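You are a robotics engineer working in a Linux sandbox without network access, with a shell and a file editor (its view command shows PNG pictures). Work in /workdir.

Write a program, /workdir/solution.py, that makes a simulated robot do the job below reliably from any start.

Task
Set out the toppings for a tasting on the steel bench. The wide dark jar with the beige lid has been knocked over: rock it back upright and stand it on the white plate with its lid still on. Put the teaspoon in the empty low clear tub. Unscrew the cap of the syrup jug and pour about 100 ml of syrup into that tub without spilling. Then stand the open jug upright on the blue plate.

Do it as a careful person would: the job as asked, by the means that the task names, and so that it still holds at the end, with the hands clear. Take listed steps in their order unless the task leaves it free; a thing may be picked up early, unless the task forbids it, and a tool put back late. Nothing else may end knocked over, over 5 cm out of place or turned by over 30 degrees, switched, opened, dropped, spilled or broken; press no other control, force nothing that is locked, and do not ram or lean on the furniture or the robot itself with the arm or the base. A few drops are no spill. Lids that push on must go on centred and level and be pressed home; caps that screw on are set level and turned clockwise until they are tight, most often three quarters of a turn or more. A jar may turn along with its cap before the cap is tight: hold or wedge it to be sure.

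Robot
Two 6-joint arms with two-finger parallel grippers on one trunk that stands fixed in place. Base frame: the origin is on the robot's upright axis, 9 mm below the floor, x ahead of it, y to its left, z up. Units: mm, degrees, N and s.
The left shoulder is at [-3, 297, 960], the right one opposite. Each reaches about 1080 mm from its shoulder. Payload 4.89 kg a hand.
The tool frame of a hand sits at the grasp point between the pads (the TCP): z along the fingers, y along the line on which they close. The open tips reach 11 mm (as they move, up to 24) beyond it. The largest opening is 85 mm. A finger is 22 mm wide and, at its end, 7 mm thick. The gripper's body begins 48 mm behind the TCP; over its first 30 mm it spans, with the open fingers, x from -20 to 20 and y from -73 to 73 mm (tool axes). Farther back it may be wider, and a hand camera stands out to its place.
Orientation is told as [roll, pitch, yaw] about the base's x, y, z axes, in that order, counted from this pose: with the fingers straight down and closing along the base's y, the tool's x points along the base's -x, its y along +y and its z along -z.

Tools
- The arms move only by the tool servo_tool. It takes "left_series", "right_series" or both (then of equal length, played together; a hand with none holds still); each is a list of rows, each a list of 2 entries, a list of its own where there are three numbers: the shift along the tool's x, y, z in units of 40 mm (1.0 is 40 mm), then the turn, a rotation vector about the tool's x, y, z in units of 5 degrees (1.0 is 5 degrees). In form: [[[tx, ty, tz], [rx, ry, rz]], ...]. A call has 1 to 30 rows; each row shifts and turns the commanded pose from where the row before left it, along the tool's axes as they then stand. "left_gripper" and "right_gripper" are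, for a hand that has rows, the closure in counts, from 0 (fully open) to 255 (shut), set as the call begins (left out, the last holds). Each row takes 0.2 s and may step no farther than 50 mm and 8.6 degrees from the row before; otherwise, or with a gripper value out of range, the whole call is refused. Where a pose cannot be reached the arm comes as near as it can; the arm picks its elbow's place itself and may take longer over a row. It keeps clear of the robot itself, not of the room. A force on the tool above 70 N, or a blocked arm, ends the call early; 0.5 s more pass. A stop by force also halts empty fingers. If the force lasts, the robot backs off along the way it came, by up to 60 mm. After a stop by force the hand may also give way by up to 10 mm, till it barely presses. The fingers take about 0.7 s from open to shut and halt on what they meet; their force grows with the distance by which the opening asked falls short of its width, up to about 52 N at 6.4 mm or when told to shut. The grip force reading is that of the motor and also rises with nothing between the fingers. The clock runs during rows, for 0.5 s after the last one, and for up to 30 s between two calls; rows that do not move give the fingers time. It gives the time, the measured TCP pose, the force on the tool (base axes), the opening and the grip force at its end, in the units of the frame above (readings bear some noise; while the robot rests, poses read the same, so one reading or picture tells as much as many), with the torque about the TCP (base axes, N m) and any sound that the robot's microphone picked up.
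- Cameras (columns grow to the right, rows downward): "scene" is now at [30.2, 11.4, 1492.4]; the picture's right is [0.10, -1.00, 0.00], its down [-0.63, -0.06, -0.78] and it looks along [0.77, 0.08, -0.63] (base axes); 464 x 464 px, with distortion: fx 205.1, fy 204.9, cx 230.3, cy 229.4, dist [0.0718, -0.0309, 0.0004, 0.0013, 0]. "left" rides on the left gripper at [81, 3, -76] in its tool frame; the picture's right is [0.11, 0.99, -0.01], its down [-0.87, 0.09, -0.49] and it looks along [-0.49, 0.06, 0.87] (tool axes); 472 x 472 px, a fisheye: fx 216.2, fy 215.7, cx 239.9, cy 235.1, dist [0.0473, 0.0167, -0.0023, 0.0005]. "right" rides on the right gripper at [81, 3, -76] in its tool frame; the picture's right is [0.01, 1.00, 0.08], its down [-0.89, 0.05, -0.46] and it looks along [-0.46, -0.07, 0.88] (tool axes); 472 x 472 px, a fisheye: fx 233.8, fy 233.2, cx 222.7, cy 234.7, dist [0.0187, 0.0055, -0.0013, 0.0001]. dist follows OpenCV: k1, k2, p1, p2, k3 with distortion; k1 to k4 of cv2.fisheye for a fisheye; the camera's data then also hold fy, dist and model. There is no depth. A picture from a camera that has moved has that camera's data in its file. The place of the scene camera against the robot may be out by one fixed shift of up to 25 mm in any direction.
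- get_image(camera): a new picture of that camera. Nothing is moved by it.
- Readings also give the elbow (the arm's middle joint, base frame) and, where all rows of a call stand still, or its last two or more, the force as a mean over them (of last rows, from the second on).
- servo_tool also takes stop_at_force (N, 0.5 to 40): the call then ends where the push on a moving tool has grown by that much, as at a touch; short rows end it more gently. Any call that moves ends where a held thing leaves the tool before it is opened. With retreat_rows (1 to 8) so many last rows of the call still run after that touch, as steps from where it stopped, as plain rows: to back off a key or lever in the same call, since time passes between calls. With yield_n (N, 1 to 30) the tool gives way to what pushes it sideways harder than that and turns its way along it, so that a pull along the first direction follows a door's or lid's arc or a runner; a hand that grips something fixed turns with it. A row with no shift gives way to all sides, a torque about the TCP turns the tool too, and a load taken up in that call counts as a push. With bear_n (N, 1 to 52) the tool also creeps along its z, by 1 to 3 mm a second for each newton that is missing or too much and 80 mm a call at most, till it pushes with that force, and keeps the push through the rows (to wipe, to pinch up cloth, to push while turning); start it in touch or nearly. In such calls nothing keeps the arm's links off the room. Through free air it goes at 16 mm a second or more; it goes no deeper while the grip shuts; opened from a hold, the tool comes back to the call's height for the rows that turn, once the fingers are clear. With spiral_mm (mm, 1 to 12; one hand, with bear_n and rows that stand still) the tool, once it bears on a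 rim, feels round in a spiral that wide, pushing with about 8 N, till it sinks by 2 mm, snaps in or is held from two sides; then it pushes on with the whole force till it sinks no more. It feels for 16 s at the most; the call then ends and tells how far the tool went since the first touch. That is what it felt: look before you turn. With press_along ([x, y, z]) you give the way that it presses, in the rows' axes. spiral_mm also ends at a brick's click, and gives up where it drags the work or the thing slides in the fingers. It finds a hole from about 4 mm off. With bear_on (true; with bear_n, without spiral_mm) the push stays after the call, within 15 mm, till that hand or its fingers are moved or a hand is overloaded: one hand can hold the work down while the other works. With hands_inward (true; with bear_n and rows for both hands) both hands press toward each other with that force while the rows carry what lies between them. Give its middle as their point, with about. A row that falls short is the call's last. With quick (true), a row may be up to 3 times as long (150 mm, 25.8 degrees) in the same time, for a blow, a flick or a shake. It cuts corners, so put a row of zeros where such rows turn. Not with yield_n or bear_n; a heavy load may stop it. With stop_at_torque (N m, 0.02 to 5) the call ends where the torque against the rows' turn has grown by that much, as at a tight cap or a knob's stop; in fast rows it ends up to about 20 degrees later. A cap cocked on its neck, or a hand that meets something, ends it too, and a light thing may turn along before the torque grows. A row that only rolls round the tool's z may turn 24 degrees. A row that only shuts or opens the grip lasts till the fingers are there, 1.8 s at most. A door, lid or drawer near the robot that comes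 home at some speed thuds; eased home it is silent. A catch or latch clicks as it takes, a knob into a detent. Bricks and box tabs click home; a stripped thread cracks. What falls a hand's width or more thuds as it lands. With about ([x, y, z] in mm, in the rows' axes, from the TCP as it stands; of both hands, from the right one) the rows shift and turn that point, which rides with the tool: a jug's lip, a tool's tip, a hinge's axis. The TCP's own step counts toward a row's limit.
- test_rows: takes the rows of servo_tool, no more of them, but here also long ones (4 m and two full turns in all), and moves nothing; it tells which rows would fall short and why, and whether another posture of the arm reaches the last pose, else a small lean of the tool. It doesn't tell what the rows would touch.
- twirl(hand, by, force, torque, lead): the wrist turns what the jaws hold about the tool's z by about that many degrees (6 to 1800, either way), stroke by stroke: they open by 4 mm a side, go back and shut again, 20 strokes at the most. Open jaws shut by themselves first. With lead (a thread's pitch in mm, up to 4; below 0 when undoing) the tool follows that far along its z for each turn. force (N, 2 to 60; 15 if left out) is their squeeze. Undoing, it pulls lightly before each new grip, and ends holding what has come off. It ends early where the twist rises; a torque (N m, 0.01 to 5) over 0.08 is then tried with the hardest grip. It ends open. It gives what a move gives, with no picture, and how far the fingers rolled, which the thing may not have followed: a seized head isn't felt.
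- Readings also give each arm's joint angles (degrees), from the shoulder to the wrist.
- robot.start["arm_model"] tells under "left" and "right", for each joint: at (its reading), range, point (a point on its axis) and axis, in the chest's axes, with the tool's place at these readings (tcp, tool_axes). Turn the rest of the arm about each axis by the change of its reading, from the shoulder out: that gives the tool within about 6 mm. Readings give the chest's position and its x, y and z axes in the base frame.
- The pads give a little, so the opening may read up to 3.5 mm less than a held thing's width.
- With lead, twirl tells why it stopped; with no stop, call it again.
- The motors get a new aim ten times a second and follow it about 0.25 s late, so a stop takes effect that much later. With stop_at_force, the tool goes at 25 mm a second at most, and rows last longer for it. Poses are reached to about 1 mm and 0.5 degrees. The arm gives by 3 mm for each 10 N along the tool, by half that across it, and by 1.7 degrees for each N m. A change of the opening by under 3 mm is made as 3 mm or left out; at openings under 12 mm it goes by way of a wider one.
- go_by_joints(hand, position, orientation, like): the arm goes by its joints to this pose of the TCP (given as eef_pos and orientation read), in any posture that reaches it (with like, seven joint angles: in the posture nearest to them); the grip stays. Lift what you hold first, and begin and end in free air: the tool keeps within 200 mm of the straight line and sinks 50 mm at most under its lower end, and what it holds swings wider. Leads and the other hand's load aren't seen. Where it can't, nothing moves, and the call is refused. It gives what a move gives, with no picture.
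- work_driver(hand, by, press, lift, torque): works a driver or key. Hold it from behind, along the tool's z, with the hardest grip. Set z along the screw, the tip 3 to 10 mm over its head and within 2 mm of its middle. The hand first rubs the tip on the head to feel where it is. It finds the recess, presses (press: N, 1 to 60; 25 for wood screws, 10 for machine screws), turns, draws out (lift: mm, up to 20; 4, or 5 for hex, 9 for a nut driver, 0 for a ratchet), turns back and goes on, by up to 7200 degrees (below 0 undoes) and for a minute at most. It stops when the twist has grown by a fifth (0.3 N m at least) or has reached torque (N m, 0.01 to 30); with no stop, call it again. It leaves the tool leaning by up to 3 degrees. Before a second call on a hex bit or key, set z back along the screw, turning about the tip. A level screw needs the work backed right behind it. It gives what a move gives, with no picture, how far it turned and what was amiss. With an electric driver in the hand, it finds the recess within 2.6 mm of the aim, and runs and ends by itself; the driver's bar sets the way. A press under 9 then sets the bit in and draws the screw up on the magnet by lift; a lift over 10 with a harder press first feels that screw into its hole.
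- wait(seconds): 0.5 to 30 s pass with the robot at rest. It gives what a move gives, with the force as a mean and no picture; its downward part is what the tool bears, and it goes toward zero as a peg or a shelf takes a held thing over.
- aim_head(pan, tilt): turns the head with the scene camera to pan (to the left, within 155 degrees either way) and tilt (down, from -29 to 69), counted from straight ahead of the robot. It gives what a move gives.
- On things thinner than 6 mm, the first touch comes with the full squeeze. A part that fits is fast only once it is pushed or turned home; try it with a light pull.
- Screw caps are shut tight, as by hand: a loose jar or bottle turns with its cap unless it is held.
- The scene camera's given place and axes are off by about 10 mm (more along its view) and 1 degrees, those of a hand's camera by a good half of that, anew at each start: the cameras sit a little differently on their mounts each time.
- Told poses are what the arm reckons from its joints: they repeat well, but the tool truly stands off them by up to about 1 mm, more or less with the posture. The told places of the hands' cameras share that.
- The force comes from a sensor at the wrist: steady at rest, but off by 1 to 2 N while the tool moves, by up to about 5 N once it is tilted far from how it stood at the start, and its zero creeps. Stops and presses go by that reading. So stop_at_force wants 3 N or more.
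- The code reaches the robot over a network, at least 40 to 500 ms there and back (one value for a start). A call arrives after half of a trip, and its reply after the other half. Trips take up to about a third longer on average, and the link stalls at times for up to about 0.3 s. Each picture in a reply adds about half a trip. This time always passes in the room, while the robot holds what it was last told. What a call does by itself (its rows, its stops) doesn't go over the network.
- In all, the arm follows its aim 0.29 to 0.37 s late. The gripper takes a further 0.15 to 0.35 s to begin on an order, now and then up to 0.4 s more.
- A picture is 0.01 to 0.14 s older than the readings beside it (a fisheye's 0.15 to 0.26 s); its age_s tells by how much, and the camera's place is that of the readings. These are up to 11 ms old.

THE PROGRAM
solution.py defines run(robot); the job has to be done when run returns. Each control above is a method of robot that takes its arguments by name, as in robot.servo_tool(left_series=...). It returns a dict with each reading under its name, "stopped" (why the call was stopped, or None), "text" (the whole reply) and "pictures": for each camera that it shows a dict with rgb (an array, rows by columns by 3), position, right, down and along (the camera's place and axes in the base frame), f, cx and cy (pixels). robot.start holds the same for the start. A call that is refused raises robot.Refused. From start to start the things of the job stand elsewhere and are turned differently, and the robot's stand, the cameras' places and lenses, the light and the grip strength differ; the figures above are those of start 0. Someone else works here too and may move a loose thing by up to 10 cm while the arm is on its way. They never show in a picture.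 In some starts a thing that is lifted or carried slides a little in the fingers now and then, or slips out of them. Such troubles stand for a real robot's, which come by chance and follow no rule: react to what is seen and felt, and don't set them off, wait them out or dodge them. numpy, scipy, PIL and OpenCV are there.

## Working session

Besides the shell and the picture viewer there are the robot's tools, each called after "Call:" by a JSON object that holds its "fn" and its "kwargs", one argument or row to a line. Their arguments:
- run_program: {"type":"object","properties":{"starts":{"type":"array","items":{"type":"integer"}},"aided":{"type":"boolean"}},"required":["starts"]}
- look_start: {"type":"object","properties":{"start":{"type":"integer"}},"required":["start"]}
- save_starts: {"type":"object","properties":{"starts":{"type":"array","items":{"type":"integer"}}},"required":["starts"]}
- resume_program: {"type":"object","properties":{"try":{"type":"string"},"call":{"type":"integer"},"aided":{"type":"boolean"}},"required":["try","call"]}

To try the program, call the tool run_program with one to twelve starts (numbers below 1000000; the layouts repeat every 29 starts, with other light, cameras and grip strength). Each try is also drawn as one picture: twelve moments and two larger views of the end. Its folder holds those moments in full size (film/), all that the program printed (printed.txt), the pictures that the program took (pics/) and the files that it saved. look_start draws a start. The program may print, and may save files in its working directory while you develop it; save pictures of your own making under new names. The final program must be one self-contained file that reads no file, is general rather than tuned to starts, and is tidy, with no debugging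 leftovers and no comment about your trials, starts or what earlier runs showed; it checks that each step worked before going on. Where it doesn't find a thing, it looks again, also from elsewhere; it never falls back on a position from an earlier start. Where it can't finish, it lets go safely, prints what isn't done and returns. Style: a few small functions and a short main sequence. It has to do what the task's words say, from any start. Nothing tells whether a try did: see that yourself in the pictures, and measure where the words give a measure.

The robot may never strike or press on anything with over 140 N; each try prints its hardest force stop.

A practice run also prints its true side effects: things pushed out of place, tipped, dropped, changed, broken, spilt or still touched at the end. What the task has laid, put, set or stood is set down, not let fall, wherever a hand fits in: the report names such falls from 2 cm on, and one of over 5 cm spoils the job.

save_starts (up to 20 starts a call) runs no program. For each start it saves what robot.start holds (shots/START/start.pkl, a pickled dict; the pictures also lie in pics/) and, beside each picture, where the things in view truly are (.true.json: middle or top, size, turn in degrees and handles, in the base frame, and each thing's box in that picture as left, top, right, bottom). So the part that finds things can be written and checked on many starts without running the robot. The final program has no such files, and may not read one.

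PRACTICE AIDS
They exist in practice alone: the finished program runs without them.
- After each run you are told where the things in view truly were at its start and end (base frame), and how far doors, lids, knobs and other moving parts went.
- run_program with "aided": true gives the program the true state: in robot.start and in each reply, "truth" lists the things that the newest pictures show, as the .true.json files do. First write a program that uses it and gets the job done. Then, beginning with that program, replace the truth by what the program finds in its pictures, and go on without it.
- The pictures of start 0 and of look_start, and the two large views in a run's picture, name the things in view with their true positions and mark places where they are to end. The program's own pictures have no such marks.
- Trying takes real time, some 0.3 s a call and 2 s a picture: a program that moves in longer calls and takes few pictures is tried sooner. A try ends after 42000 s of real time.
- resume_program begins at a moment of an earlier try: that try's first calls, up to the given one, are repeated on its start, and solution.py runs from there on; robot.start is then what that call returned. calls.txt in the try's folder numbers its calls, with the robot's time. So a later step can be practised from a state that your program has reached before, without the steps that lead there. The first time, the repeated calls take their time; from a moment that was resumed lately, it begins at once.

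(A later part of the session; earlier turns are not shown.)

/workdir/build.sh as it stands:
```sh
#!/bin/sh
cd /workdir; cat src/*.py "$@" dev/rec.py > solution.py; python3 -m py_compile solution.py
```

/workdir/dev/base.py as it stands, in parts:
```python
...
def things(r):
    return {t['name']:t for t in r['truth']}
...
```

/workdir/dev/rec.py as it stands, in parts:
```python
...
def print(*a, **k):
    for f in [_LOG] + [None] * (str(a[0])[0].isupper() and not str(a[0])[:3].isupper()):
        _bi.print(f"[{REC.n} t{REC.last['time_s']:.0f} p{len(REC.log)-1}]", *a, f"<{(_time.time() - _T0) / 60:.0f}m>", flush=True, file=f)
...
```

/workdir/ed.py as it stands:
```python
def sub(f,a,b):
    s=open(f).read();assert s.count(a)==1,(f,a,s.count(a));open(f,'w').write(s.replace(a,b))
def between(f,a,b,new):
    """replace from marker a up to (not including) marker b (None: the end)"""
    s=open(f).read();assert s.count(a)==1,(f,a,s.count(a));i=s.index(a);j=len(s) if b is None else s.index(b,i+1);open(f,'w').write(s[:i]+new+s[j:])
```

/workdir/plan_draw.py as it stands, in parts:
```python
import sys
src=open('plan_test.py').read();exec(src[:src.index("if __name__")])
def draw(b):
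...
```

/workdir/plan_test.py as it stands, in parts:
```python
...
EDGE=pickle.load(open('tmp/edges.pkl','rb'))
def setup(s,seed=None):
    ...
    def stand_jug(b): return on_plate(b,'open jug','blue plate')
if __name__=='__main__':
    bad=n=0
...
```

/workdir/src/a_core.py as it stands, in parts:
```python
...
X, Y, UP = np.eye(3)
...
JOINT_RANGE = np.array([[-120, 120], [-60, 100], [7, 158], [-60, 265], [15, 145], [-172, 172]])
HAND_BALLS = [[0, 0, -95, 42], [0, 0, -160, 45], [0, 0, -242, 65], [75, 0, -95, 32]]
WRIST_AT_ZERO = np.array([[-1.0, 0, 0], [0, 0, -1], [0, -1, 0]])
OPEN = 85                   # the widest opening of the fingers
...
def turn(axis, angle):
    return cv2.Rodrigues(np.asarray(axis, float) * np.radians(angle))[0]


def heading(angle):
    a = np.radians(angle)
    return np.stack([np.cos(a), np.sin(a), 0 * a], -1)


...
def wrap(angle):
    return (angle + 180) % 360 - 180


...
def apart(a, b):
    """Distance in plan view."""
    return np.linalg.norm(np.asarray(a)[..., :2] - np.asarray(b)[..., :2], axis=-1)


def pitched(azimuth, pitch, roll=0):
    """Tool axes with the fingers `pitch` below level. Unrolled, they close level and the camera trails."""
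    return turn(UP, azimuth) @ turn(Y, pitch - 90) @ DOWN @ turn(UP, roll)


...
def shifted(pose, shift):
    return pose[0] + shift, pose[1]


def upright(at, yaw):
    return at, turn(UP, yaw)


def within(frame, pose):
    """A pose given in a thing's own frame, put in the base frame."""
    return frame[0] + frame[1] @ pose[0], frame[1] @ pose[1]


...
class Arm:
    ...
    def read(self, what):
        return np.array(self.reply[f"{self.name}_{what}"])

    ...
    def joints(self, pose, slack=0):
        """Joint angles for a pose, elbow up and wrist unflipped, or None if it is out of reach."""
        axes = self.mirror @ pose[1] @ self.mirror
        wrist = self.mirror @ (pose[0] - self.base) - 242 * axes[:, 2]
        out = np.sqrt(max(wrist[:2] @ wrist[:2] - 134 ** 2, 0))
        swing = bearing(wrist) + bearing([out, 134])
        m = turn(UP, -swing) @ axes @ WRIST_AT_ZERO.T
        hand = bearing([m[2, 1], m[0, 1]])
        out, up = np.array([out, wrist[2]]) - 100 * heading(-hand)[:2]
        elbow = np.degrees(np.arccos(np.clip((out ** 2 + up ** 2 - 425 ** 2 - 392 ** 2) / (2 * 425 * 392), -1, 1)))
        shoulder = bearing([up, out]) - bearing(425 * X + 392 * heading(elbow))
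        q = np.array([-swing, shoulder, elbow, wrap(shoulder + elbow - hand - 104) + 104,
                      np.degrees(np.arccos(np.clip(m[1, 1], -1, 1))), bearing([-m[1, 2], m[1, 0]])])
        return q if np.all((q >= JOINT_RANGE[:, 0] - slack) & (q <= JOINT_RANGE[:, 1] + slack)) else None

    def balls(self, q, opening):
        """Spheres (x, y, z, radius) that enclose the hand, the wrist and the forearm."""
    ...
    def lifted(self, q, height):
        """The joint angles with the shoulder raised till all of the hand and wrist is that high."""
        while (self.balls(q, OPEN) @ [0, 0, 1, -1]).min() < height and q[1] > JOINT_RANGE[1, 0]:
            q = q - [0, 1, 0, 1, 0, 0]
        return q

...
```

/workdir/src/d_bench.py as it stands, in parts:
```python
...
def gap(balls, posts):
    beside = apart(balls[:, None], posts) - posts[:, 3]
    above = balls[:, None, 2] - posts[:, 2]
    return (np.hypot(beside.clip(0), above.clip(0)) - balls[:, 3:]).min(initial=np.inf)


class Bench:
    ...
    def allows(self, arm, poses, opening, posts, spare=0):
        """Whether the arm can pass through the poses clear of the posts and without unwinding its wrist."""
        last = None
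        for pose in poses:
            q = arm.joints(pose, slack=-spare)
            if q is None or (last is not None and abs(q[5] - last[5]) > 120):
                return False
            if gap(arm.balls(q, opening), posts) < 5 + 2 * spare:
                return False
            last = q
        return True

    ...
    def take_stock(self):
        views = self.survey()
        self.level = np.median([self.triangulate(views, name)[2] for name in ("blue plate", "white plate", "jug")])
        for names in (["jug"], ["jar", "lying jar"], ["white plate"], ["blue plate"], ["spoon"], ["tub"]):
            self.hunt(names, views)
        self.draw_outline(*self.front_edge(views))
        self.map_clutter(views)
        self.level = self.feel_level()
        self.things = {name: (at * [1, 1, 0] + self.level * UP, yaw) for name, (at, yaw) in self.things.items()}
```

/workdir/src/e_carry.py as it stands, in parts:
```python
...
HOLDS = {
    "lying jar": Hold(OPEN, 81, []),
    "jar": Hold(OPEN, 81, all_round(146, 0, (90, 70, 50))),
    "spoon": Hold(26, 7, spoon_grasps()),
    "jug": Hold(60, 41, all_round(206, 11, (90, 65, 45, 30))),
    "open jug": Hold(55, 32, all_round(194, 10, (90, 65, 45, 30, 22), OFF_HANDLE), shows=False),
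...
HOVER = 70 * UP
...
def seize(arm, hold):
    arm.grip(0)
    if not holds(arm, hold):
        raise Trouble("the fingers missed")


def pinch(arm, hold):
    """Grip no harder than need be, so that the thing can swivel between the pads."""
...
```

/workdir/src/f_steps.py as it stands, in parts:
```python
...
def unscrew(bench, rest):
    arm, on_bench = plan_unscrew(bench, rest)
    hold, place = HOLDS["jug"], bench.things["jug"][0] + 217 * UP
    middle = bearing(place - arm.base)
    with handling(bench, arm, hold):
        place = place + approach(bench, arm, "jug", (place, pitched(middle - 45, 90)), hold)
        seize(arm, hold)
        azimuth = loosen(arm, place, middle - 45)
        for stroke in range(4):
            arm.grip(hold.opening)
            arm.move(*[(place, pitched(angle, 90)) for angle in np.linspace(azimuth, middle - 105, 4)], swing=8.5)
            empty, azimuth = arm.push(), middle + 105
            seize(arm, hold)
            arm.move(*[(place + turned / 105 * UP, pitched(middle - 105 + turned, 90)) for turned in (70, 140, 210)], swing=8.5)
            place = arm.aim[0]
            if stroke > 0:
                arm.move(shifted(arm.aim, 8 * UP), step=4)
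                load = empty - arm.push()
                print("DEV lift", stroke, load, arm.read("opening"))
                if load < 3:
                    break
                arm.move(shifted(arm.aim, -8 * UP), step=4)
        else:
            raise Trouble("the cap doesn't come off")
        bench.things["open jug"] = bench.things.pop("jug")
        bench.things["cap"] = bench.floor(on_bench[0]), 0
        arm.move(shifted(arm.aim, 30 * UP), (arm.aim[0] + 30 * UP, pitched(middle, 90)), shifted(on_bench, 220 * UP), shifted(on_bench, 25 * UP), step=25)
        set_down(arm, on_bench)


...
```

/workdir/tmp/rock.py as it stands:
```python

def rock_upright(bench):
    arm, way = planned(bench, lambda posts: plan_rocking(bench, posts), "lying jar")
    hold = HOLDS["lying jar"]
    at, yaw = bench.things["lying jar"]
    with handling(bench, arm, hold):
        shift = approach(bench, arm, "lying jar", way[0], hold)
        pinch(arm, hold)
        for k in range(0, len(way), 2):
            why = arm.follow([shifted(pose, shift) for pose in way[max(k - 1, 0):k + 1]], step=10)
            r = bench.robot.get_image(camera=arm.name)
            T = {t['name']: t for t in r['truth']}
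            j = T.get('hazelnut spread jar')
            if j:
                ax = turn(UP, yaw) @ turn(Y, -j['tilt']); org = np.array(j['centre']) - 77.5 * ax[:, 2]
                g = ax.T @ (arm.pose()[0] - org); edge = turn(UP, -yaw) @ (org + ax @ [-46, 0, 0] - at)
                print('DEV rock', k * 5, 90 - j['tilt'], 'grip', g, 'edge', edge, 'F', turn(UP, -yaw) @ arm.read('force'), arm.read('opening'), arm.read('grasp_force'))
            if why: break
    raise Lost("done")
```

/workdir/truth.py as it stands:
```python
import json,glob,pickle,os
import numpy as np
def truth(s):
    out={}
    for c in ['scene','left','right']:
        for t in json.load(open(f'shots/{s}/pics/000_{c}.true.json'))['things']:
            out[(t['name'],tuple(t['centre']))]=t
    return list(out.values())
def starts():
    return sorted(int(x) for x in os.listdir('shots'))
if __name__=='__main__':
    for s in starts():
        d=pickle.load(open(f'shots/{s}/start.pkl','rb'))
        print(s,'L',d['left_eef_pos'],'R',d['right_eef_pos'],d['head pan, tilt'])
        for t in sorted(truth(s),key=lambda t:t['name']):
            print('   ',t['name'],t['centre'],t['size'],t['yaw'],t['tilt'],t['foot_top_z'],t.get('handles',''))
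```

```bash
cd /workdir && python3 - <<'E'
from ed import *
f='src/a_core.py'
sub(f,'''        return q if np.all((q >= JOINT_RANGE[:, 0] - slack) & (q <= JOINT_RANGE[:, 1] + slack)) else None
''','''        off_trunk = apart(self.mirror @ self.base, -425 * np.sin(np.radians(shoulder)) * heading(swing)) - 140
        return q if min(*q - JOINT_RANGE[:, 0], *JOINT_RANGE[:, 1] - q, off_trunk / 5) >= -slack else None
''')
f='src/d_bench.py'
sub(f,'''            if gap(arm.balls(q, opening), posts) < 5 + 2 * spare:
                return False
''','''            balls = arm.balls(q, opening)
            if gap(balls, posts) < 5 + 2 * spare or lowest(balls[FINGER_BALLS:]) < self.level + 8:
                return False
''')
f='src/a_core.py'
sub(f,'''        while (self.balls(q, OPEN) @ [0, 0, 1, -1]).min() < height and''','''        while lowest(self.balls(q, OPEN)) < height and''')
sub(f,'''def pitched(''','''def lowest(balls):
    return (balls[:, 2] - balls[:, 3]).min()


def pitched(''')
sub(f,'''HAND_BALLS = ''','''FINGER_BALLS = 6
HAND_BALLS = ''')
E
cat > tmp/rk.py <<'E'
src=open('plan_test.py').read();exec(src[:src.index("if __name__")])
def firm(at,yaw,first,sweep,drag,roll):
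    P=[]
    for angle in range(0,sweep+1,5):
        lid=turn(Y,angle)@[-148,0,46]
        edge=[147-min(drag,lid[0]+148),0,0]
        P.append(within(upright(at,yaw),(edge+lid,pitched(0,first+angle,roll))))
    return P
for s in TR.starts():
    b=setup(s)
    if b is None or 'lying jar' not in b.things or s>28: continue
    at,yaw=b.things['lying jar'];o=[]
    for but in ((),('jug',)):
      posts=b.posts('lying jar',*but)
      for drag in (0,50,100):
        best=None
        for sweep in (90,80,75,70,65,60):
            for first,arm,roll in itertools.product((30,25,20,15,10),b.arms,(180,0)):
                w=firm(at,yaw,first,sweep,drag,roll)
                if b.allows(arm,[shifted(w[0],HOVER),*w,shifted(w[-1],HOVER/2)],OPEN,posts): best=f'{arm.name[0]}{first}+{sweep}';break
            if best:break
        o.append(best or '------')
      o.append('|')
    print(s,(turn(UP,-b.facing)@at)[:2].round(0),round(wrap(yaw-b.facing)),round(b.facing),'edge',round(at@heading(EDGE[s][1])-EDGE[s][0]),*o)
E
python3 tmp/rk.py
```

```text
0 [717.  92.] -1 6 edge 87 l30+65 l30+70 l30+80 | l30+65 l30+70 l30+80 |
1 [815. 165.] -13 1 edge 164 ------ ------ ------ | ------ ------ ------ |
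2 [770. 145.] 5 -3 edge 148 ------ ------ ------ | ------ l30+60 l30+65 |
3 [728. 178.] -17 0 edge 143 ------ ------ ------ | ------ ------ ------ |
4 [751. 165.] -8 7 edge 154 ------ ------ ------ | ------ ------ ------ |
5 [730.  96.] 12 -7 edge 116 ------ ------ r30+65 | ------ r30+60 r30+65 |
6 [822.  91.] 0 -2 edge 194 ------ ------ ------ | ------ ------ l30+60 |
8 [699.  26.] 4 -2 edge 134 ------ ------ ------ | l30+60 r30+65 r30+70 |
9 [728. 101.] -9 1 edge 125 ------ ------ ------ | ------ ------ r30+60 |
12 [793. 185.] -5 -1 edge 175 ------ ------ ------ | ------ ------ ------ |
13 [795. 136.] -29 -18 edge 117 ------ ------ ------ | ------ ------ ------ |
14 [779. 158.] -4 6 edge 142 ------ ------ ------ | ------ ------ ------ |
15 [748. 153.] -6 4 edge 139 ------ ------ ------ | ------ ------ ------ |
16 [826.  66.] 12 -44 edge 174 ------ ------ ------ | ------ ------ ------ |
17 [758.  78.] -8 5 edge 164 ------ ------ ------ | ------ ------ ------ |
18 [718. 168.] -8 -1 edge 143 ------ ------ ------ | ------ ------ ------ |
19 [785. 161.] -16 -36 edge 162 ------ ------ ------ | r30+80 r30+90 r30+90 |
20 [745. 221.] -8 -1 edge 113 ------ ------ ------ | ------ ------ ------ |
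21 [688. 116.] 10 0 edge 113 l30+70 l30+75 l30+80 | l30+70 l30+75 l30+80 |
22 [766. 200.] 13 4 edge 175 l30+65 l30+70 l30+80 | l30+65 l30+70 l30+80 |
23 [790.  78.] -10 5 edge 186 ------ ------ ------ | ------ ------ ------ |
24 [831.  63.] 33 -46 edge 193 ------ ------ ------ | ------ ------ ------ |
```

```bash
cd /workdir && cat >> tmp/rk.py <<'E'
b=setup(4);at,yaw=b.things['lying jar']
for roll in(0,180):
  for w in firm(at,yaw,30,70,100,roll)[::7]: q=b.arms[1].joints(w,90);print(roll,q.round(0),(b.arms[1].balls(q,85)@[0,0,1,-1]-b.level).round(0))
print([j['range'] for j in b.robot.start['arm_model']['left']['joints']] if 'joints' in b.robot.start['arm_model']['left'] else b.robot.start['arm_model']['left'])
E
sed -i 's/(30,25,20,15,10)/(50,45,40,36,30,25,20)/' tmp/rk.py; python3 tmp/rk.py | cut -c1-600
```

```text
0 [717.  92.] -1 6 edge 87 l30+65 l36+70 l30+80 | l30+65 l36+70 l30+80 |
1 [815. 165.] -13 1 edge 164 ------ ------ l40+60 | ------ ------ l40+60 |
2 [770. 145.] 5 -3 edge 148 ------ ------ ------ | ------ l30+60 l36+65 |
3 [728. 178.] -17 0 edge 143 ------ ------ ------ | l36+60 l40+65 l40+70 |
4 [751. 165.] -8 7 edge 154 l40+60 l36+70 l40+75 | l40+60 l36+70 l40+75 |
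5 [730.  96.] 12 -7 edge 116 ------ ------ l36+65 | ------ r30+60 l36+65 |
6 [822.  91.] 0 -2 edge 194 ------ ------ ------ | ------ ------ l30+60 |
8 [699.  26.] 4 -2 edge 134 ------ ------ ------ | l30+60 r30+65 r30+70 |
9 [728. 101.] -9 1 edge 125 ------ l36+65 l36+70 | ------ l36+65 l36+70 |
12 [793. 185.] -5 -1 edge 175 ------ ------ l36+65 | ------ ------ l36+65 |
13 [795. 136.] -29 -18 edge 117 ------ r36+65 r40+70 | ------ r36+65 r40+70 |
14 [779. 158.] -4 6 edge 142 l36+60 l36+65 l40+70 | l36+60 l36+65 l40+70 |
15 [748. 153.] -6 4 edge 139 l36+60 l40+65 l40+70 | l36+60 l40+65 l40+70 |
16 [826.  66.] 12 -44 edge 174 r40+75 r45+80 r40+90 | r40+75 r45+80 r40+90 |
17 [758.  78.] -8 5 edge 164 ------ ------ ------ | ------ l40+60 l36+70 |
18 [718. 168.] -8 -1 edge 143 ------ ------ ------ | l36+60 l40+65 l40+70 |
19 [785. 161.] -16 -36 edge 162 ------ ------ ------ | r30+80 r30+90 r45+90 |
20 [745. 221.] -8 -1 edge 113 l36+60 l36+65 l40+70 | l36+60 l36+65 l40+70 |
21 [688. 116.] 10 0 edge 113 l30+70 l30+75 l36+80 | l30+70 l30+75 l36+80 |
22 [766. 200.] 13 4 edge 175 l30+65 l30+70 l30+80 | l30+65 l30+70 l30+80 |
23 [790.  78.] -10 5 edge 186 ------ ------ l36+65 | ------ ------ l36+65 |
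24 [831.  63.] 33 -46 edge 193 ------ ------ ------ | r40+75 r40+80 r40+90 |
0 [  4.  39. 119. 217.  92.   1.] [ 28.  39.  51.  28.  39.  51.  52.  81. 102.  -3. 211. 121.  15.  15.]
0 [  3.  21. 101. 147.  91.   2.] [101. 124. 152. 101. 124. 152. 167. 223. 277. 145. 354. 302. 235. 235.]
0 [ 3. 39. 56. 84. 90.  2.] [132. 158. 189. 132. 158. 189. 206. 267. 328. 229. 376. 368. 345. 345.]
180 [   4.   39.  119.  217.   92. -179.] [ 28.  39.  51.  28.  39.  51.  52.  81. 102. 126. 211. 121.  15.  15.]
180 [   3.   21.  101.  147.   91. -178.] [101. 124. 152. 101. 124. 152. 167. 223. 277. 208. 354. 302. 235. 235.]
180 [   3.   39.   56.   84.   90. -178.] [132. 158. 189. 132. 158. 189. 206. 267. 328. 203. 376. 368. 345. 345.]
{'at': [15.92, -6.49, 0.0, 84.37, 77.88, 90.05, 15.9], 'range': [[-170.0, 170.0], [-95.0, 112.0], [0.0, 0.0], [2.0, 164.0], [-66.0, 273.0], [-170.0, 170.0], [-175.0, 175.0]], 'point': [[60.0, 420.0, 0.0], [22.1, 287.3, 0.0], [22.1, 287.3, 0.0], [11.9, 426.5, 422.3], [380.4, 321.3, 504.6], [345.6, 199.2, 504.6], [441.8, 171.8, 404.6]], 'axis': [[0.0, 0.0, -1.0], [0.2743, 0.9616, 0.0], [0.0, 0.0, 0.0], [0.2743, 0.9616, 0.0], [-0.2743, -0.9616, 0.0], [0.9616, -0.2743, 0.0001], [-0.0004, -0.0008, 1.0]], 'slides': [False, False, False, False, False, False, False], 'tcp': [441.8, 171.9, 262.6], 'too
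```

```bash
cd /workdir && python3 - <<'E'
s=open('tmp/rock.py').read().replace('pinch(arm, hold)','seize(arm, hold)').replace('for k in range(0, len(way), 2):','for k in range((len(way) - 1) % 2, len(way), 2):')
s+='''
def firm(at,yaw,first,sweep,drag,roll):
    P=[]
    for angle in range(0,sweep+1,5):
        lid=turn(Y,angle)@[-148,0,46]
        edge=[147-min(drag,lid[0]+148),0,-1]
        P.append(within(upright(at,yaw),(edge+lid,pitched(0,first+angle,roll))))
    return P
def plan_rocking(b, posts):
    at, yaw = b.things["lying jar"]
    for sweep,drag,first,arm,roll in itertools.product((70,65,60),(50,100),(50,45,40,36,30),b.arms,(180,0)):
        w=firm(at,yaw,first,sweep,drag,roll)
        if b.allows(arm,[shifted(w[0],HOVER),*w,shifted(w[-1],HOVER/2)],OPEN,posts): return arm, w
HOLDS["lying jar"].shows = False
'''
open('tmp/rock2.py','w').write(s)
E
./build.sh tmp/rock2.py; grep -h -B3 "STOP.*held" runs/037_start15/log.txt runs/037_start17/log.txt | cut -c1-120; grep -h "pinch 10\|pinch 9" runs/03[57]_*/log.txt | awk '{printf "%s ", $6}'
```

```text
[96 t175 p21] approach spoon right pitch 90 <5m>
[100 t185 p22] DEV hover spoon 0.89 [-4.1 -0.8  0. ] <5m>
[104 t192 p22] grip 6.9 76.9 <5m>
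[105 t194 p22] STOP stopped in row 5 (right hand): the held thing left the tool; the commanded pose is now the measured 
--
[232 t437 p42] approach open jug right pitch 45 <12m>
[235 t445 p43] DEV hover open jug 1.01 [-2.5  0.6  0. ] <12m>
[239 t453 p43] pinch 10.6 44.6 <12m>
[240 t456 p43] STOP stopped in row 16 (right hand): the held thing left the tool; the commanded pose is now the measured
--
[78 t166 p17] approach lying jar left pitch 60 <4m>
[81 t171 p18] DEV hover lying jar 0.3 [9.9 0.9 0. ] <4m>
[85 t176 p18] pinch 80.3 32.4 <4m>
[86 t180 p18] STOP stopped in row 13 (left hand): the held thing left the tool; the commanded pose is now the measured o
--
[194 t370 p40] approach jug right pitch 65 <11m>
[197 t379 p41] DEV hover jug 0.64 [-1.  0.  0.] <11m>
[201 t386 p41] grip 40.6 33.4 <12m>
[203 t390 p41] STOP stopped in row 8 (right hand): the held thing left the tool; the commanded pose is now the measured 
15.4 30.8 30.1 44.6 24.2 16.3 19.0 48.7 34.0 48.8 17.6 
```

Call:
{"fn": "run_program", "kwargs": {
  "starts": [1,3,5,12,13,17],
  "aided": true
}}

```text
start 1: the program ran to its end; ended at 162 s after 78 calls; force stops 0; side effects: none; picture: runs/039_start1/film.png
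truly, at the start (base frame, mm): hazelnut spread jar middle [879.0, 170.0, 901.0], turned 78.0 degrees; side plate middle [815.0, 454.0, 865.0], turned -91.0 degrees; maple syrup jug middle [833.0, -11.0, 958.0], turned 165.0 degrees; portion tub middle [741.0, -433.0, 886.0], turned -108.0 degrees; side plate middle [1009.0, -75.0, 865.0], turned 2.0 degrees; teaspoon middle [945.0, -224.0, 862.0], turned 17.0 degrees; jug cap middle [836.0, -12.0, 1053.0], turned 165.0 degrees
truly, at the end (base frame, mm): hazelnut spread jar middle [899.0, 166.0, 933.0], turned -2.0 degrees; side plate middle [815.0, 454.0, 865.0], turned -91.0 degrees; maple syrup jug middle [833.0, -11.0, 958.0], turned 165.0 degrees; portion tub middle [741.0, -433.0, 886.0], turned -108.0 degrees; side plate middle [1009.0, -75.0, 865.0], turned 2.0 degrees; teaspoon middle [945.0, -224.0, 862.0], turned 17.0 degrees
truly, parts that move: sample drawer slides from 0 (shut) to 360 (open) mm: 0 at the start, 0 to 0 on the way, 0 at the end; shop scale tare button slides from 0 (shut) to 2 (open) mm: -0 at the start, -0 to -0 on the way, -0 at the end; ticket drawer slides from 0 (shut) to 360 (open) mm: 0 at the start, 0 to 0 on the way, 0 at the end; sealer time dial turns from 0 (shut) to 180 (open) degrees: 0 at the start, 0 to 0 on the way, 0 at the end; sealer arm turns from 0 (shut) to 20 (open) degrees: -0 at the start, -0 to -0 on the way, -0 at the end
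[49 t115 p12] Looking again, as no arm has a way to move the lying jar. <3m>
[77 t157 p21] Stopping, as done. Not done: standing the jar on the white plate; putting the spoon in the tub; unscrewing the cap; pouring the syrup; standing the jug on the blue plate. <4m>

start 3: the program ran to its end; ended at 267 s after 128 calls; force stops 0; side effects: none; picture: runs/039_start3/film.png
truly, at the start (base frame, mm): hazelnut spread jar middle [795.0, 159.0, 888.0], turned 73.0 degrees; side plate middle [677.0, 445.0, 851.0], turned -3.0 degrees; maple syrup jug middle [698.0, 73.0, 944.0], turned -161.0 degrees; portion tub middle [663.0, -164.0, 872.0], turned -44.0 degrees; side plate middle [911.0, -124.0, 851.0], turned -18.0 degrees; teaspoon middle [774.0, -620.0, 849.0], turned -82.0 degrees; jug cap middle [702.0, 74.0, 1039.0], turned -161.0 degrees
truly, at the end (base frame, mm): hazelnut spread jar middle [795.0, 159.0, 888.0], turned 73.0 degrees; side plate middle [677.0, 445.0, 851.0], turned -3.0 degrees; maple syrup jug middle [698.0, 73.0, 944.0], turned -161.0 degrees; portion tub middle [663.0, -164.0, 872.0], turned -44.0 degrees; side plate middle [911.0, -124.0, 851.0], turned -18.0 degrees; teaspoon middle [774.0, -620.0, 849.0], turned -82.0 degrees
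truly, parts that move: sample drawer slides from 0 (shut) to 360 (open) mm: 0 at the start, 0 to 0 on the way, 0 at the end; sealer arm turns from 0 (shut) to 20 (open) degrees: -0 at the start, -0 to -0 on the way, -0 at the end; sealer time dial turns from 0 (shut) to 180 (open) degrees: 0 at the start, 0 to 0 on the way, 0 at the end; ticket drawer slides from 0 (shut) to 360 (open) mm: 0 at the start, 0 to 0 on the way, 0 at the end
[49 t117 p12] Looking again, as no arm has a way to move the lying jar. <3m>
[55 t129 p14] Looking again, as no arm has a way to move the lying jar. <3m>
[64 t146 p17] Looking again, as no arm has a way to move the lying jar. <3m>
[70 t156 p19] Looking again, as no arm has a way to move the lying jar. <4m>
[76 t168 p21] Looking again, as no arm has a way to move the lying jar. <4m>
[85 t185 p24] Looking again, as no arm has a way to move the lying jar. <4m>
[91 t194 p26] Looking again, as no arm has a way to move the lying jar. <5m>
[97 t206 p28] Looking again, as no arm has a way to move the lying jar. <5m>
[106 t223 p31] Looking again, as no arm has a way to move the lying jar. <5m>
[112 t233 p33] Looking again, as no arm has a way to move the lying jar. <5m>
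[118 t244 p35] Looking again, as no arm has a way to move the lying jar. <6m>
[127 t261 p38] Looking again, as no arm has a way to move the lying jar. <6m>
[127 t261 p38] Stopping, as it failed too often. Not done: standing the jar on the white plate; putting the spoon in the tub; unscrewing the cap; pouring the syrup; standing the jug on the blue plate. <6m>

start 5: the program ran to its end; ended at 164 s after 77 calls; force stops 0; side effects: none; picture: runs/039_start5/film.png
truly, at the start (base frame, mm): hazelnut spread jar middle [806.0, 14.0, 895.0], turned -85.0 degrees; side plate middle [898.0, 188.0, 859.0], turned 96.0 degrees; maple syrup jug middle [850.0, -75.0, 951.0], turned 51.0 degrees; portion tub middle [758.0, -331.0, 879.0], turned -173.0 degrees; side plate middle [943.0, -308.0, 859.0], turned -102.0 degrees; teaspoon middle [726.0, -518.0, 856.0], turned -4.0 degrees; jar lid middle [736.0, 7.0, 895.0], turned -85.0 degrees; jug cap middle [848.0, -78.0, 1047.0], turned 96.0 degrees
truly, at the end (base frame, mm): hazelnut spread jar middle [804.0, 10.0, 926.0], turned -57.0 degrees; side plate middle [898.0, 188.0, 859.0], turned 96.0 degrees; maple syrup jug middle [850.0, -76.0, 951.0], turned 51.0 degrees; portion tub middle [758.0, -331.0, 879.0], turned -173.0 degrees; side plate middle [943.0, -308.0, 859.0], turned -102.0 degrees; teaspoon middle [726.0, -518.0, 856.0], turned -4.0 degrees
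truly, parts that move: sample drawer slides from 0 (shut) to 360 (open) mm: 0 at the start, 0 to 0 on the way, 0 at the end; shop scale tare button slides from 0 (shut) to 2 (open) mm: -0 at the start, -0 to -0 on the way, -0 at the end; sealer time dial turns from 0 (shut) to 180 (open) degrees: 0 at the start, 0 to 0 on the way, 0 at the end; sealer arm turns from 0 (shut) to 20 (open) degrees: -0 at the start, -0 to -0 on the way, -0 at the end
[46 t104 p12] Looking again, as no arm has a way to move the lying jar. <2m>
[75 t155 p21] Stopping, as done. Not done: standing the jar on the white plate; putting the spoon in the tub; unscrewing the cap; pouring the syrup; standing the jug on the blue plate. <4m>

start 12: the program ran to its end; ended at 198 s after 117 calls; force stops 0; side effects: none; picture: runs/039_start12/film.png
truly, at the start (base frame, mm): hazelnut spread jar middle [865.0, 169.0, 892.0], turned 84.0 degrees; side plate middle [821.0, 312.0, 857.0], turned 17.0 degrees; maple syrup jug middle [698.0, -120.0, 949.0], turned -135.0 degrees; portion tub middle [747.0, -425.0, 877.0], turned 167.0 degrees; side plate middle [1014.0, -201.0, 857.0], turned 113.0 degrees; teaspoon middle [909.0, -380.0, 854.0], turned -5.0 degrees; jug cap middle [701.0, -117.0, 1045.0], turned -120.0 degrees
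truly, at the end (base frame, mm): hazelnut spread jar middle [865.0, 169.0, 892.0], turned 84.0 degrees; side plate middle [821.0, 312.0, 857.0], turned 17.0 degrees; maple syrup jug middle [698.0, -120.0, 949.0], turned -135.0 degrees; portion tub middle [747.0, -425.0, 877.0], turned 167.0 degrees; side plate middle [1014.0, -201.0, 857.0], turned 113.0 degrees; teaspoon middle [909.0, -380.0, 854.0], turned -5.0 degrees
truly, parts that move: sample drawer slides from 0 (shut) to 360 (open) mm: 0 at the start, 0 to 0 on the way, 0 at the end; sealer time dial turns from 0 (shut) to 180 (open) degrees: 0 at the start, 0 to 0 on the way, 0 at the end; sealer arm turns from 0 (shut) to 20 (open) degrees: -0 at the start, -0 to -0 on the way, -0 at the end; shop scale tare button slides from 0 (shut) to 2 (open) mm: -0 at the start, -0 to -0 on the way, -0 at the end
[50 t105 p12] Looking again, as no arm has a way to move the lying jar. <2m>
[56 t114 p14] Looking again, as no arm has a way to move the lying jar. <3m>
[62 t122 p16] Looking again, as no arm has a way to move the lying jar. <3m>
[68 t129 p18] Looking again, as no arm has a way to move the lying jar. <3m>
[74 t137 p20] Looking again, as no arm has a way to move the lying jar. <3m>
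[80 t146 p22] Looking again, as no arm has a way to move the lying jar. <4m>
[86 t153 p24] Looking again, as no arm has a way to move the lying jar. <4m>
[92 t161 p26] Looking again, as no arm has a way to move the lying jar. <4m>
[98 t169 p28] Looking again, as no arm has a way to move the lying jar. <4m>
[104 t176 p30] Looking again, as no arm has a way to move the lying jar. <4m>
[110 t184 p32] Looking again, as no arm has a way to move the lying jar. <4m>
[116 t193 p34] Looking again, as no arm has a way to move the lying jar. <5m>
[116 t193 p34] Stopping, as it failed too often. Not done: standing the jar on the white plate; putting the spoon in the tub; unscrewing the cap; pouring the syrup; standing the jug on the blue plate. <5m>

start 13: the program ran to its end; ended at 125 s after 71 calls; force stops 0; side effects: none; picture: runs/039_start13/film.png
truly, at the start (base frame, mm): hazelnut spread jar middle [846.0, -165.0, 900.0], turned 43.0 degrees; side plate middle [949.0, 112.0, 865.0], turned 26.0 degrees; maple syrup jug middle [678.0, -343.0, 957.0], turned 106.0 degrees; portion tub middle [493.0, -482.0, 885.0], turned 159.0 degrees; side plate middle [843.0, -485.0, 865.0], turned 154.0 degrees; teaspoon middle [797.0, -686.0, 862.0], turned -42.0 degrees; jug cap middle [679.0, -347.0, 1053.0], turned 106.0 degrees
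truly, at the end (base frame, mm): hazelnut spread jar middle [876.0, -175.0, 932.0], turned 19.0 degrees; side plate middle [949.0, 112.0, 865.0], turned 26.0 degrees; maple syrup jug middle [678.0, -343.0, 957.0], turned 106.0 degrees; portion tub middle [493.0, -482.0, 885.0], turned 159.0 degrees; side plate middle [843.0, -485.0, 865.0], turned 154.0 degrees; teaspoon middle [797.0, -686.0, 862.0], turned -42.0 degrees; jug cap middle [679.0, -347.0, 1053.0], turned 106.0 degrees
truly, parts that move: sealer arm turns from 0 (shut) to 20 (open) degrees: -0 at the start, -0 to -0 on the way, -0 at the end; sealer time dial turns from 0 (shut) to 180 (open) degrees: 0 at the start, 0 to 0 on the way, 0 at the end; sample drawer slides from 0 (shut) to 360 (open) mm: 0 at the start, 0 to 0 on the way, 0 at the end; shop scale tare button slides from 0 (shut) to 2 (open) mm: -0 at the start, -0 to -0 on the way, -0 at the end
[70 t119 p20] Stopping, as done. Not done: standing the jar on the white plate; putting the spoon in the tub; unscrewing the cap; pouring the syrup; standing the jug on the blue plate. <3m>

start 17: the program ran to its end; ended at 202 s after 101 calls; force stops 0; side effects: none; picture: runs/039_start17/film.png
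truly, at the start (base frame, mm): hazelnut spread jar middle [817.0, 145.0, 904.0], turned -93.0 degrees; side plate middle [762.0, 558.0, 868.0], turned 29.0 degrees; maple syrup jug middle [744.0, 61.0, 961.0], turned 61.0 degrees; portion tub middle [702.0, -171.0, 888.0], turned -162.0 degrees; side plate middle [1050.0, -154.0, 868.0], turned 161.0 degrees; teaspoon middle [884.0, -577.0, 865.0], turned 172.0 degrees
truly, at the end (base frame, mm): hazelnut spread jar middle [841.0, 142.0, 936.0], turned -9.0 degrees; side plate middle [762.0, 558.0, 868.0], turned 29.0 degrees; maple syrup jug middle [777.0, -45.0, 961.0], turned 61.0 degrees; portion tub middle [702.0, -171.0, 888.0], turned -162.0 degrees; side plate middle [1050.0, -154.0, 868.0], turned 161.0 degrees; teaspoon middle [884.0, -577.0, 865.0], turned 172.0 degrees
truly, parts that move: sample drawer slides from 0 (shut) to 360 (open) mm: 0 at the start, 0 to 0 on the way, 0 at the end; shop scale tare button slides from 0 (shut) to 2 (open) mm: -0 at the start, -0 to -0 on the way, -0 at the end; ticket drawer slides from 0 (shut) to 360 (open) mm: 0 at the start, 0 to 0 on the way, 0 at the end; sealer arm turns from 0 (shut) to 20 (open) degrees: -0 at the start, -0 to -0 on the way, -0 at the end
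[69 t158 p14] Looking again, as the jug was in the way. <4m>
[100 t197 p24] Stopping, as done. Not done: standing the jar on the white plate; putting the spoon in the tub; unscrewing the cap; pouring the syrup; standing the jug on the blue plate. <6m>
```

```bash
cd /workdir && ls && wc -l src/*.py && cat src/a_core.py src/b_view.py
```

```text
__pycache__
build.sh
calls.py
det.py
dev
ds.py
ed.py
heel.py
lab.py
last.sh
mont.py
pics
pics.py
plan_draw.py
plan_test.py
pours.py
resume.py
runs
shots
show.py
solution.py
src
start0
t2.py
t_kin.py
tmp
truth.py
  196 src/a_core.py
   79 src/b_view.py
  212 src/c_find.py
  209 src/d_bench.py
  205 src/e_carry.py
  281 src/f_steps.py
   40 src/z_main.py
 1222 total
"""Set out the tasting: jar onto the white plate, spoon into the tub, 100 ml of syrup, jug onto the blue plate.

Lengths are mm, angles degrees, places in the base frame. A pose is a pair (TCP, 3x3 tool axes).
"""
import itertools
from collections import deque
from contextlib import contextmanager, suppress
from dataclasses import dataclass
from typing import Callable

import cv2
import numpy as np
from scipy.spatial.transform import Rotation

X, Y, UP = np.eye(3)
DOWN = np.diag([-1.0, 1.0, -1.0])
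STILL = [[0, 0, 0], [0, 0, 0]]
JOINT_RANGE = np.array([[-120, 120], [-60, 100], [7, 158], [-60, 265], [15, 145], [-172, 172]])
FINGER_BALLS = 6
HAND_BALLS = [[0, 0, -95, 42], [0, 0, -160, 45], [0, 0, -242, 65], [75, 0, -95, 32]]
WRIST_AT_ZERO = np.array([[-1.0, 0, 0], [0, 0, -1], [0, -1, 0]])
OPEN = 85                   # the widest opening of the fingers
SHUT_TIPS = 24              # how far the shut fingers reach beyond the TCP
PARKED = [350, 550, 1250]   # where the left hand waits; the right one opposite
OVERHEAD = 260              # a hand this high over the bench clears all that stands on it
USUAL_BENCH_HEIGHT = 850    # only to aim the first pictures; the true height is felt
PLATE_FLOOR = 6


class Trouble(Exception):
    """A step did not work out."""


class Blocked(Trouble):
    """No arm has a way to do it, as things stand."""


class Lost(Trouble):
    """Trying again won't help."""


# ---------------------------------------------------------------- geometry

def turn(axis, angle):
    return cv2.Rodrigues(np.asarray(axis, float) * np.radians(angle))[0]


def heading(angle):
    a = np.radians(angle)
    return np.stack([np.cos(a), np.sin(a), 0 * a], -1)


def bearing(vector):
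    return np.degrees(np.arctan2(vector[1], vector[0]))


def wrap(angle):
    return (angle + 180) % 360 - 180


def fanned(step, limit=180):
    """Angles either way from 0, the smallest first."""
    return sorted(range(-limit, min(limit, 179) + 1, step), key=abs)


def apart(a, b):
    """Distance in plan view."""
    return np.linalg.norm(np.asarray(a)[..., :2] - np.asarray(b)[..., :2], axis=-1)


def lowest(balls):
    return (balls[:, 2] - balls[:, 3]).min()


def pitched(azimuth, pitch, roll=0):
    """Tool axes with the fingers `pitch` below level. Unrolled, they close level and the camera trails."""
    return turn(UP, azimuth) @ turn(Y, pitch - 90) @ DOWN @ turn(UP, roll)


def holding(point, axes, ahead):
    """The pose that has `point` so far ahead of the TCP."""
    return point - ahead * axes[:, 2], axes


def shifted(pose, shift):
    return pose[0] + shift, pose[1]


def upright(at, yaw):
    return at, turn(UP, yaw)


def within(frame, pose):
    """A pose given in a thing's own frame, put in the base frame."""
    return frame[0] + frame[1] @ pose[0], frame[1] @ pose[1]


# ---------------------------------------------------------------- arms

class Arm:
    def __init__(self, robot, name):
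        self.robot, self.name, self.reply = robot, name, robot.start
        self.mirror = np.diag([1.0, 1 if name == "left" else -1, 1])
        self.base = self.mirror @ [60, 420, 960]
        self.aim = self.pose()
        self.lens = self.aim[1].T @ (robot.start["pictures"][name]["position"] - self.aim[0])
        self.lens_error = np.zeros(3)

    def read(self, what):
        return np.array(self.reply[f"{self.name}_{what}"])

    def pose(self):
        return self.read("eef_pos"), Rotation.from_euler("xyz", self.read("orientation"), True).as_matrix() @ DOWN

    def forward(self, q):
        swing, hand = turn(UP, -q[0]), turn(Y, q[1] + q[2] - q[3])
        wrist = 425 * turn(Y, q[1]) @ UP + 392 * turn(Y, q[1] + q[2]) @ UP + 100 * hand @ X - 134 * Y
        axes = swing @ hand @ turn(X, q[4]) @ turn(Y, q[5]) @ WRIST_AT_ZERO
        return self.base + self.mirror @ (swing @ wrist + 242 * axes[:, 2]), self.mirror @ axes @ self.mirror

    def joints(self, pose, slack=0):
        """Joint angles for a pose, elbow up and wrist unflipped, or None if it is out of reach."""
        axes = self.mirror @ pose[1] @ self.mirror
        wrist = self.mirror @ (pose[0] - self.base) - 242 * axes[:, 2]
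        out = np.sqrt(max(wrist[:2] @ wrist[:2] - 134 ** 2, 0))
        swing = bearing(wrist) + bearing([out, 134])
        m = turn(UP, -swing) @ axes @ WRIST_AT_ZERO.T
        hand = bearing([m[2, 1], m[0, 1]])
        out, up = np.array([out, wrist[2]]) - 100 * heading(-hand)[:2]
        elbow = np.degrees(np.arccos(np.clip((out ** 2 + up ** 2 - 425 ** 2 - 392 ** 2) / (2 * 425 * 392), -1, 1)))
        shoulder = bearing([up, out]) - bearing(425 * X + 392 * heading(elbow))
        q = np.array([-swing, shoulder, elbow, wrap(shoulder + elbow - hand - 104) + 104,
                      np.degrees(np.arccos(np.clip(m[1, 1], -1, 1))), bearing([-m[1, 2], m[1, 0]])])
        off_trunk = apart(self.mirror @ self.base, -425 * np.sin(np.radians(shoulder)) * heading(swing)) - 140
        return q if min(*q - JOINT_RANGE[:, 0], *JOINT_RANGE[:, 1] - q, off_trunk / 5) >= -slack else None

    def balls(self, q, opening):
        """Spheres (x, y, z, radius) that enclose the hand, the wrist and the forearm."""
        place, axes = self.forward(q)
        finger = np.array([[0, opening / 2 + 6, 10, 13], [0, opening / 2 + 12, -20, 17], [0, 50, -60, 25]])
        hand = np.vstack([finger, finger * [1, -1, 1, 1], HAND_BALLS])
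        hand[:, :3] = place + hand[:, :3] @ axes.T
        elbow, forearm = 425 * turn(Y, q[1]) @ UP, 392 * turn(Y, q[1] + q[2]) @ UP
        arm = elbow + [0.5 * forearm, 0.75 * forearm, forearm, forearm - 134 * Y]
        return np.vstack([hand, np.c_[self.base + arm @ (self.mirror @ turn(UP, -q[0])).T, [50, 50, 65, 65]]])

    def send(self, rows, **options):
        self.reply = self.robot.servo_tool(**{f"{self.name}_series": rows}, **options)

    def follow(self, poses, step=40, swing=7, **options):
        """Go straight from pose to pose. Returns why the robot stopped early, or None."""
        rows, (place, axes) = [], self.aim
        for goal, goal_axes in poses:
            spin = Rotation.from_matrix(axes.T @ goal_axes).as_rotvec(degrees=True)
            count = int(max(np.linalg.norm(goal - place) / step, np.linalg.norm(spin) / swing)) + 1
            for _ in range(count):
                rows.append([(axes.T @ (goal - place) / count / 40).tolist(), (spin / count / 5).tolist()])
                axes = axes @ turn(spin, 1 / count)
            place = goal
        self.aim = poses[-1]
        for first in range(0, len(rows), 30):
            self.send(rows[first:first + 30], **options)
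            why = self.reply["stopped"] or next((key for key in self.reply if "out of reach" in key), None)
            if why:
                self.aim = self.pose()
                return why
        return None

    def move(self, *poses, **options):
        why = self.follow(poses, **options)
        if why:
            raise Trouble(f"the {self.name} arm {why}")

    def lifted(self, q, height):
        """The joint angles with the shoulder raised till all of the hand and wrist is that high."""
        while lowest(self.balls(q, OPEN)) < height and q[1] > JOINT_RANGE[1, 0]:
            q = q - [0, 1, 0, 1, 0, 0]
        return q

    def travel(self, pose, height):
        """Swing the arm to a pose by its joints, passing at that height at least."""
        start, end = self.joints(self.aim, slack=90), self.joints(pose)
        if end is None:
            raise Trouble(f"a place is out of the {self.name} arm's reach")
        stops = [start, self.lifted(start, height), self.lifted(end, height), end]
        self.move(*[self.forward(q) for a, b in zip(stops, stops[1:])
                    for q in np.linspace(a, b, int(np.ceil(abs(b - a).max() / 12)) + 1)[1:]], pose, step=48, swing=8)

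    def grip(self, opening):
        self.send([STILL], **{f"{self.name}_gripper": int(round(255 - 3 * opening))})

    def push(self):
        """The upward force on the tool at rest."""
        self.send([STILL] * 2)
        self.reply = self.robot.wait(seconds=1)
        return self.read("mean force")[2]


# ---------------------------------------------------------------- pictures

def grid(*axes):
    return np.array(list(itertools.product(*axes)), float)


def climb(score, start, steps, halvings=3):
    """Pattern search for the maximum of a score that takes many candidates at once."""
    best, steps = np.array(start, float), np.array(steps, float)
    pattern = grid(*[(0, -1, 1)] * len(best))
    for _ in range(40):
        values = score(best + pattern * steps)
        best += pattern[values.argmax()] * steps
        if values.argmax() == 0:
            if halvings == 0:
                break
            steps, halvings = steps / 2, halvings - 1
    return best, values.max()


class View:
    """A picture of a hand camera, split into layers that can be read at points in space."""

    def __init__(self, picture, pose, lens_error):
        self.picture, self.pose = picture, pose
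        self.eye = picture["position"] + pose[1] @ lens_error
        self.axes = np.array([picture["right"], picture["down"], picture["along"]])
        r, g, b = cv2.split(np.log(cv2.GaussianBlur(picture["rgb"].astype(np.float32), (0, 0), 0.7) + 8))
        self.grey, self.red, self.yellow, self.blue = (r + g + b) / 3, r - g, g - b, b - r
        self.beige = np.exp(-((self.yellow - 0.42) / 0.25) ** 2 - ((self.red - 0.15) / 0.2) ** 2) * (self.grey > 3.7)
        self.lines = cv2.morphologyEx(self.grey, cv2.MORPH_TOPHAT, np.ones((7, 7)))
        bend = abs(self.grey - cv2.GaussianBlur(self.grey, (0, 0), 1.5))
        self.grain = np.log(cv2.GaussianBlur(bend, (0, 0), 1) + 0.004)
        self.grain -= np.median(self.grain[(self.grey > 4.3) & (self.grey < 5.5)])
        self.bare = np.float32((self.grain < 0.7) & (np.hypot(self.red, self.yellow) < 0.3) & (self.grey > 3.7))

    def pixels(self, points):
        c = self.picture
        x, y, z = np.tensordot(self.axes, points - self.eye, (1, -1)).astype(np.float32)
        off_axis = np.hypot(x, y) + 1e-6
        angle = np.arctan2(off_axis, z)
        scale = angle * np.polyval(np.float32([*c["dist"][::-1], 1]), np.minimum(angle, 1.5) ** 2) / off_axis
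        return np.float32(x * scale * c["f"] + c["cx"]), np.float32(y * scale * c["fy"] + c["cy"])

    def read(self, layer, points):
        """The layer's values where the points appear; NaN outside the picture."""
        columns, rows = self.pixels(points.reshape(-1, *points.shape[-2:]))
        return cv2.remap(layer, columns, rows, cv2.INTER_LINEAR, borderValue=np.nan).reshape(points.shape[:-1])

    def contrast(self, layer, inside, outside, full):
        """From -1 to 1: how far the layer is higher at the inside points than at their outside partners."""
        return np.nan_to_num(np.tanh((self.read(layer, inside) - self.read(layer, outside)) / full)).mean(-1)

    def edge(self, layer, points, outward, full):
        """The contrast across an outline, taken close to it and a little farther off."""
        return np.mean([self.contrast(layer, points - step, points + step, full) for step in (outward, 2 * outward)], 0)


def pad_edges():
    """Pairs of points, light side and dark side, along the edges of the open finger pads in the tool frame."""
    edges = [((11, 43.7, -24), (11, 43.7, 6), Y), ((11, 48.8, -24), (11, 48.8, -1), -Y),
             ((11, 45, -26.3), (11, 48, -26.3), UP), ((-7, 42.5, 11), (7, 42.5, 11), UP),
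             ((-11, 42.5, -22), (-11, 42.5, 8), -Y)]
    pairs = np.concatenate([[np.linspace(a, b, 8) + side * light for side in (1, -1)] for a, b, light in edges], 1)
    return np.concatenate([pairs, pairs * [1, -1, 1]], 1)


def lens_error(view):
    """How far the camera sits from its given place, in tool axes, found from where it sees the open fingers."""
    place, axes = view.pose

    def score(shifts):
        light, dark = place + (pad_edges()[:, None] - shifts[:, None]) @ axes.T
        return view.contrast(view.grey, light, dark, 1)

    shifts = grid(np.arange(-15, 16, 1.5), np.arange(-15, 16, 1), np.arange(-27, 28, 1.5))
    return climb(score, shifts[score(shifts).argmax()], [1, 1, 1])[0]
```

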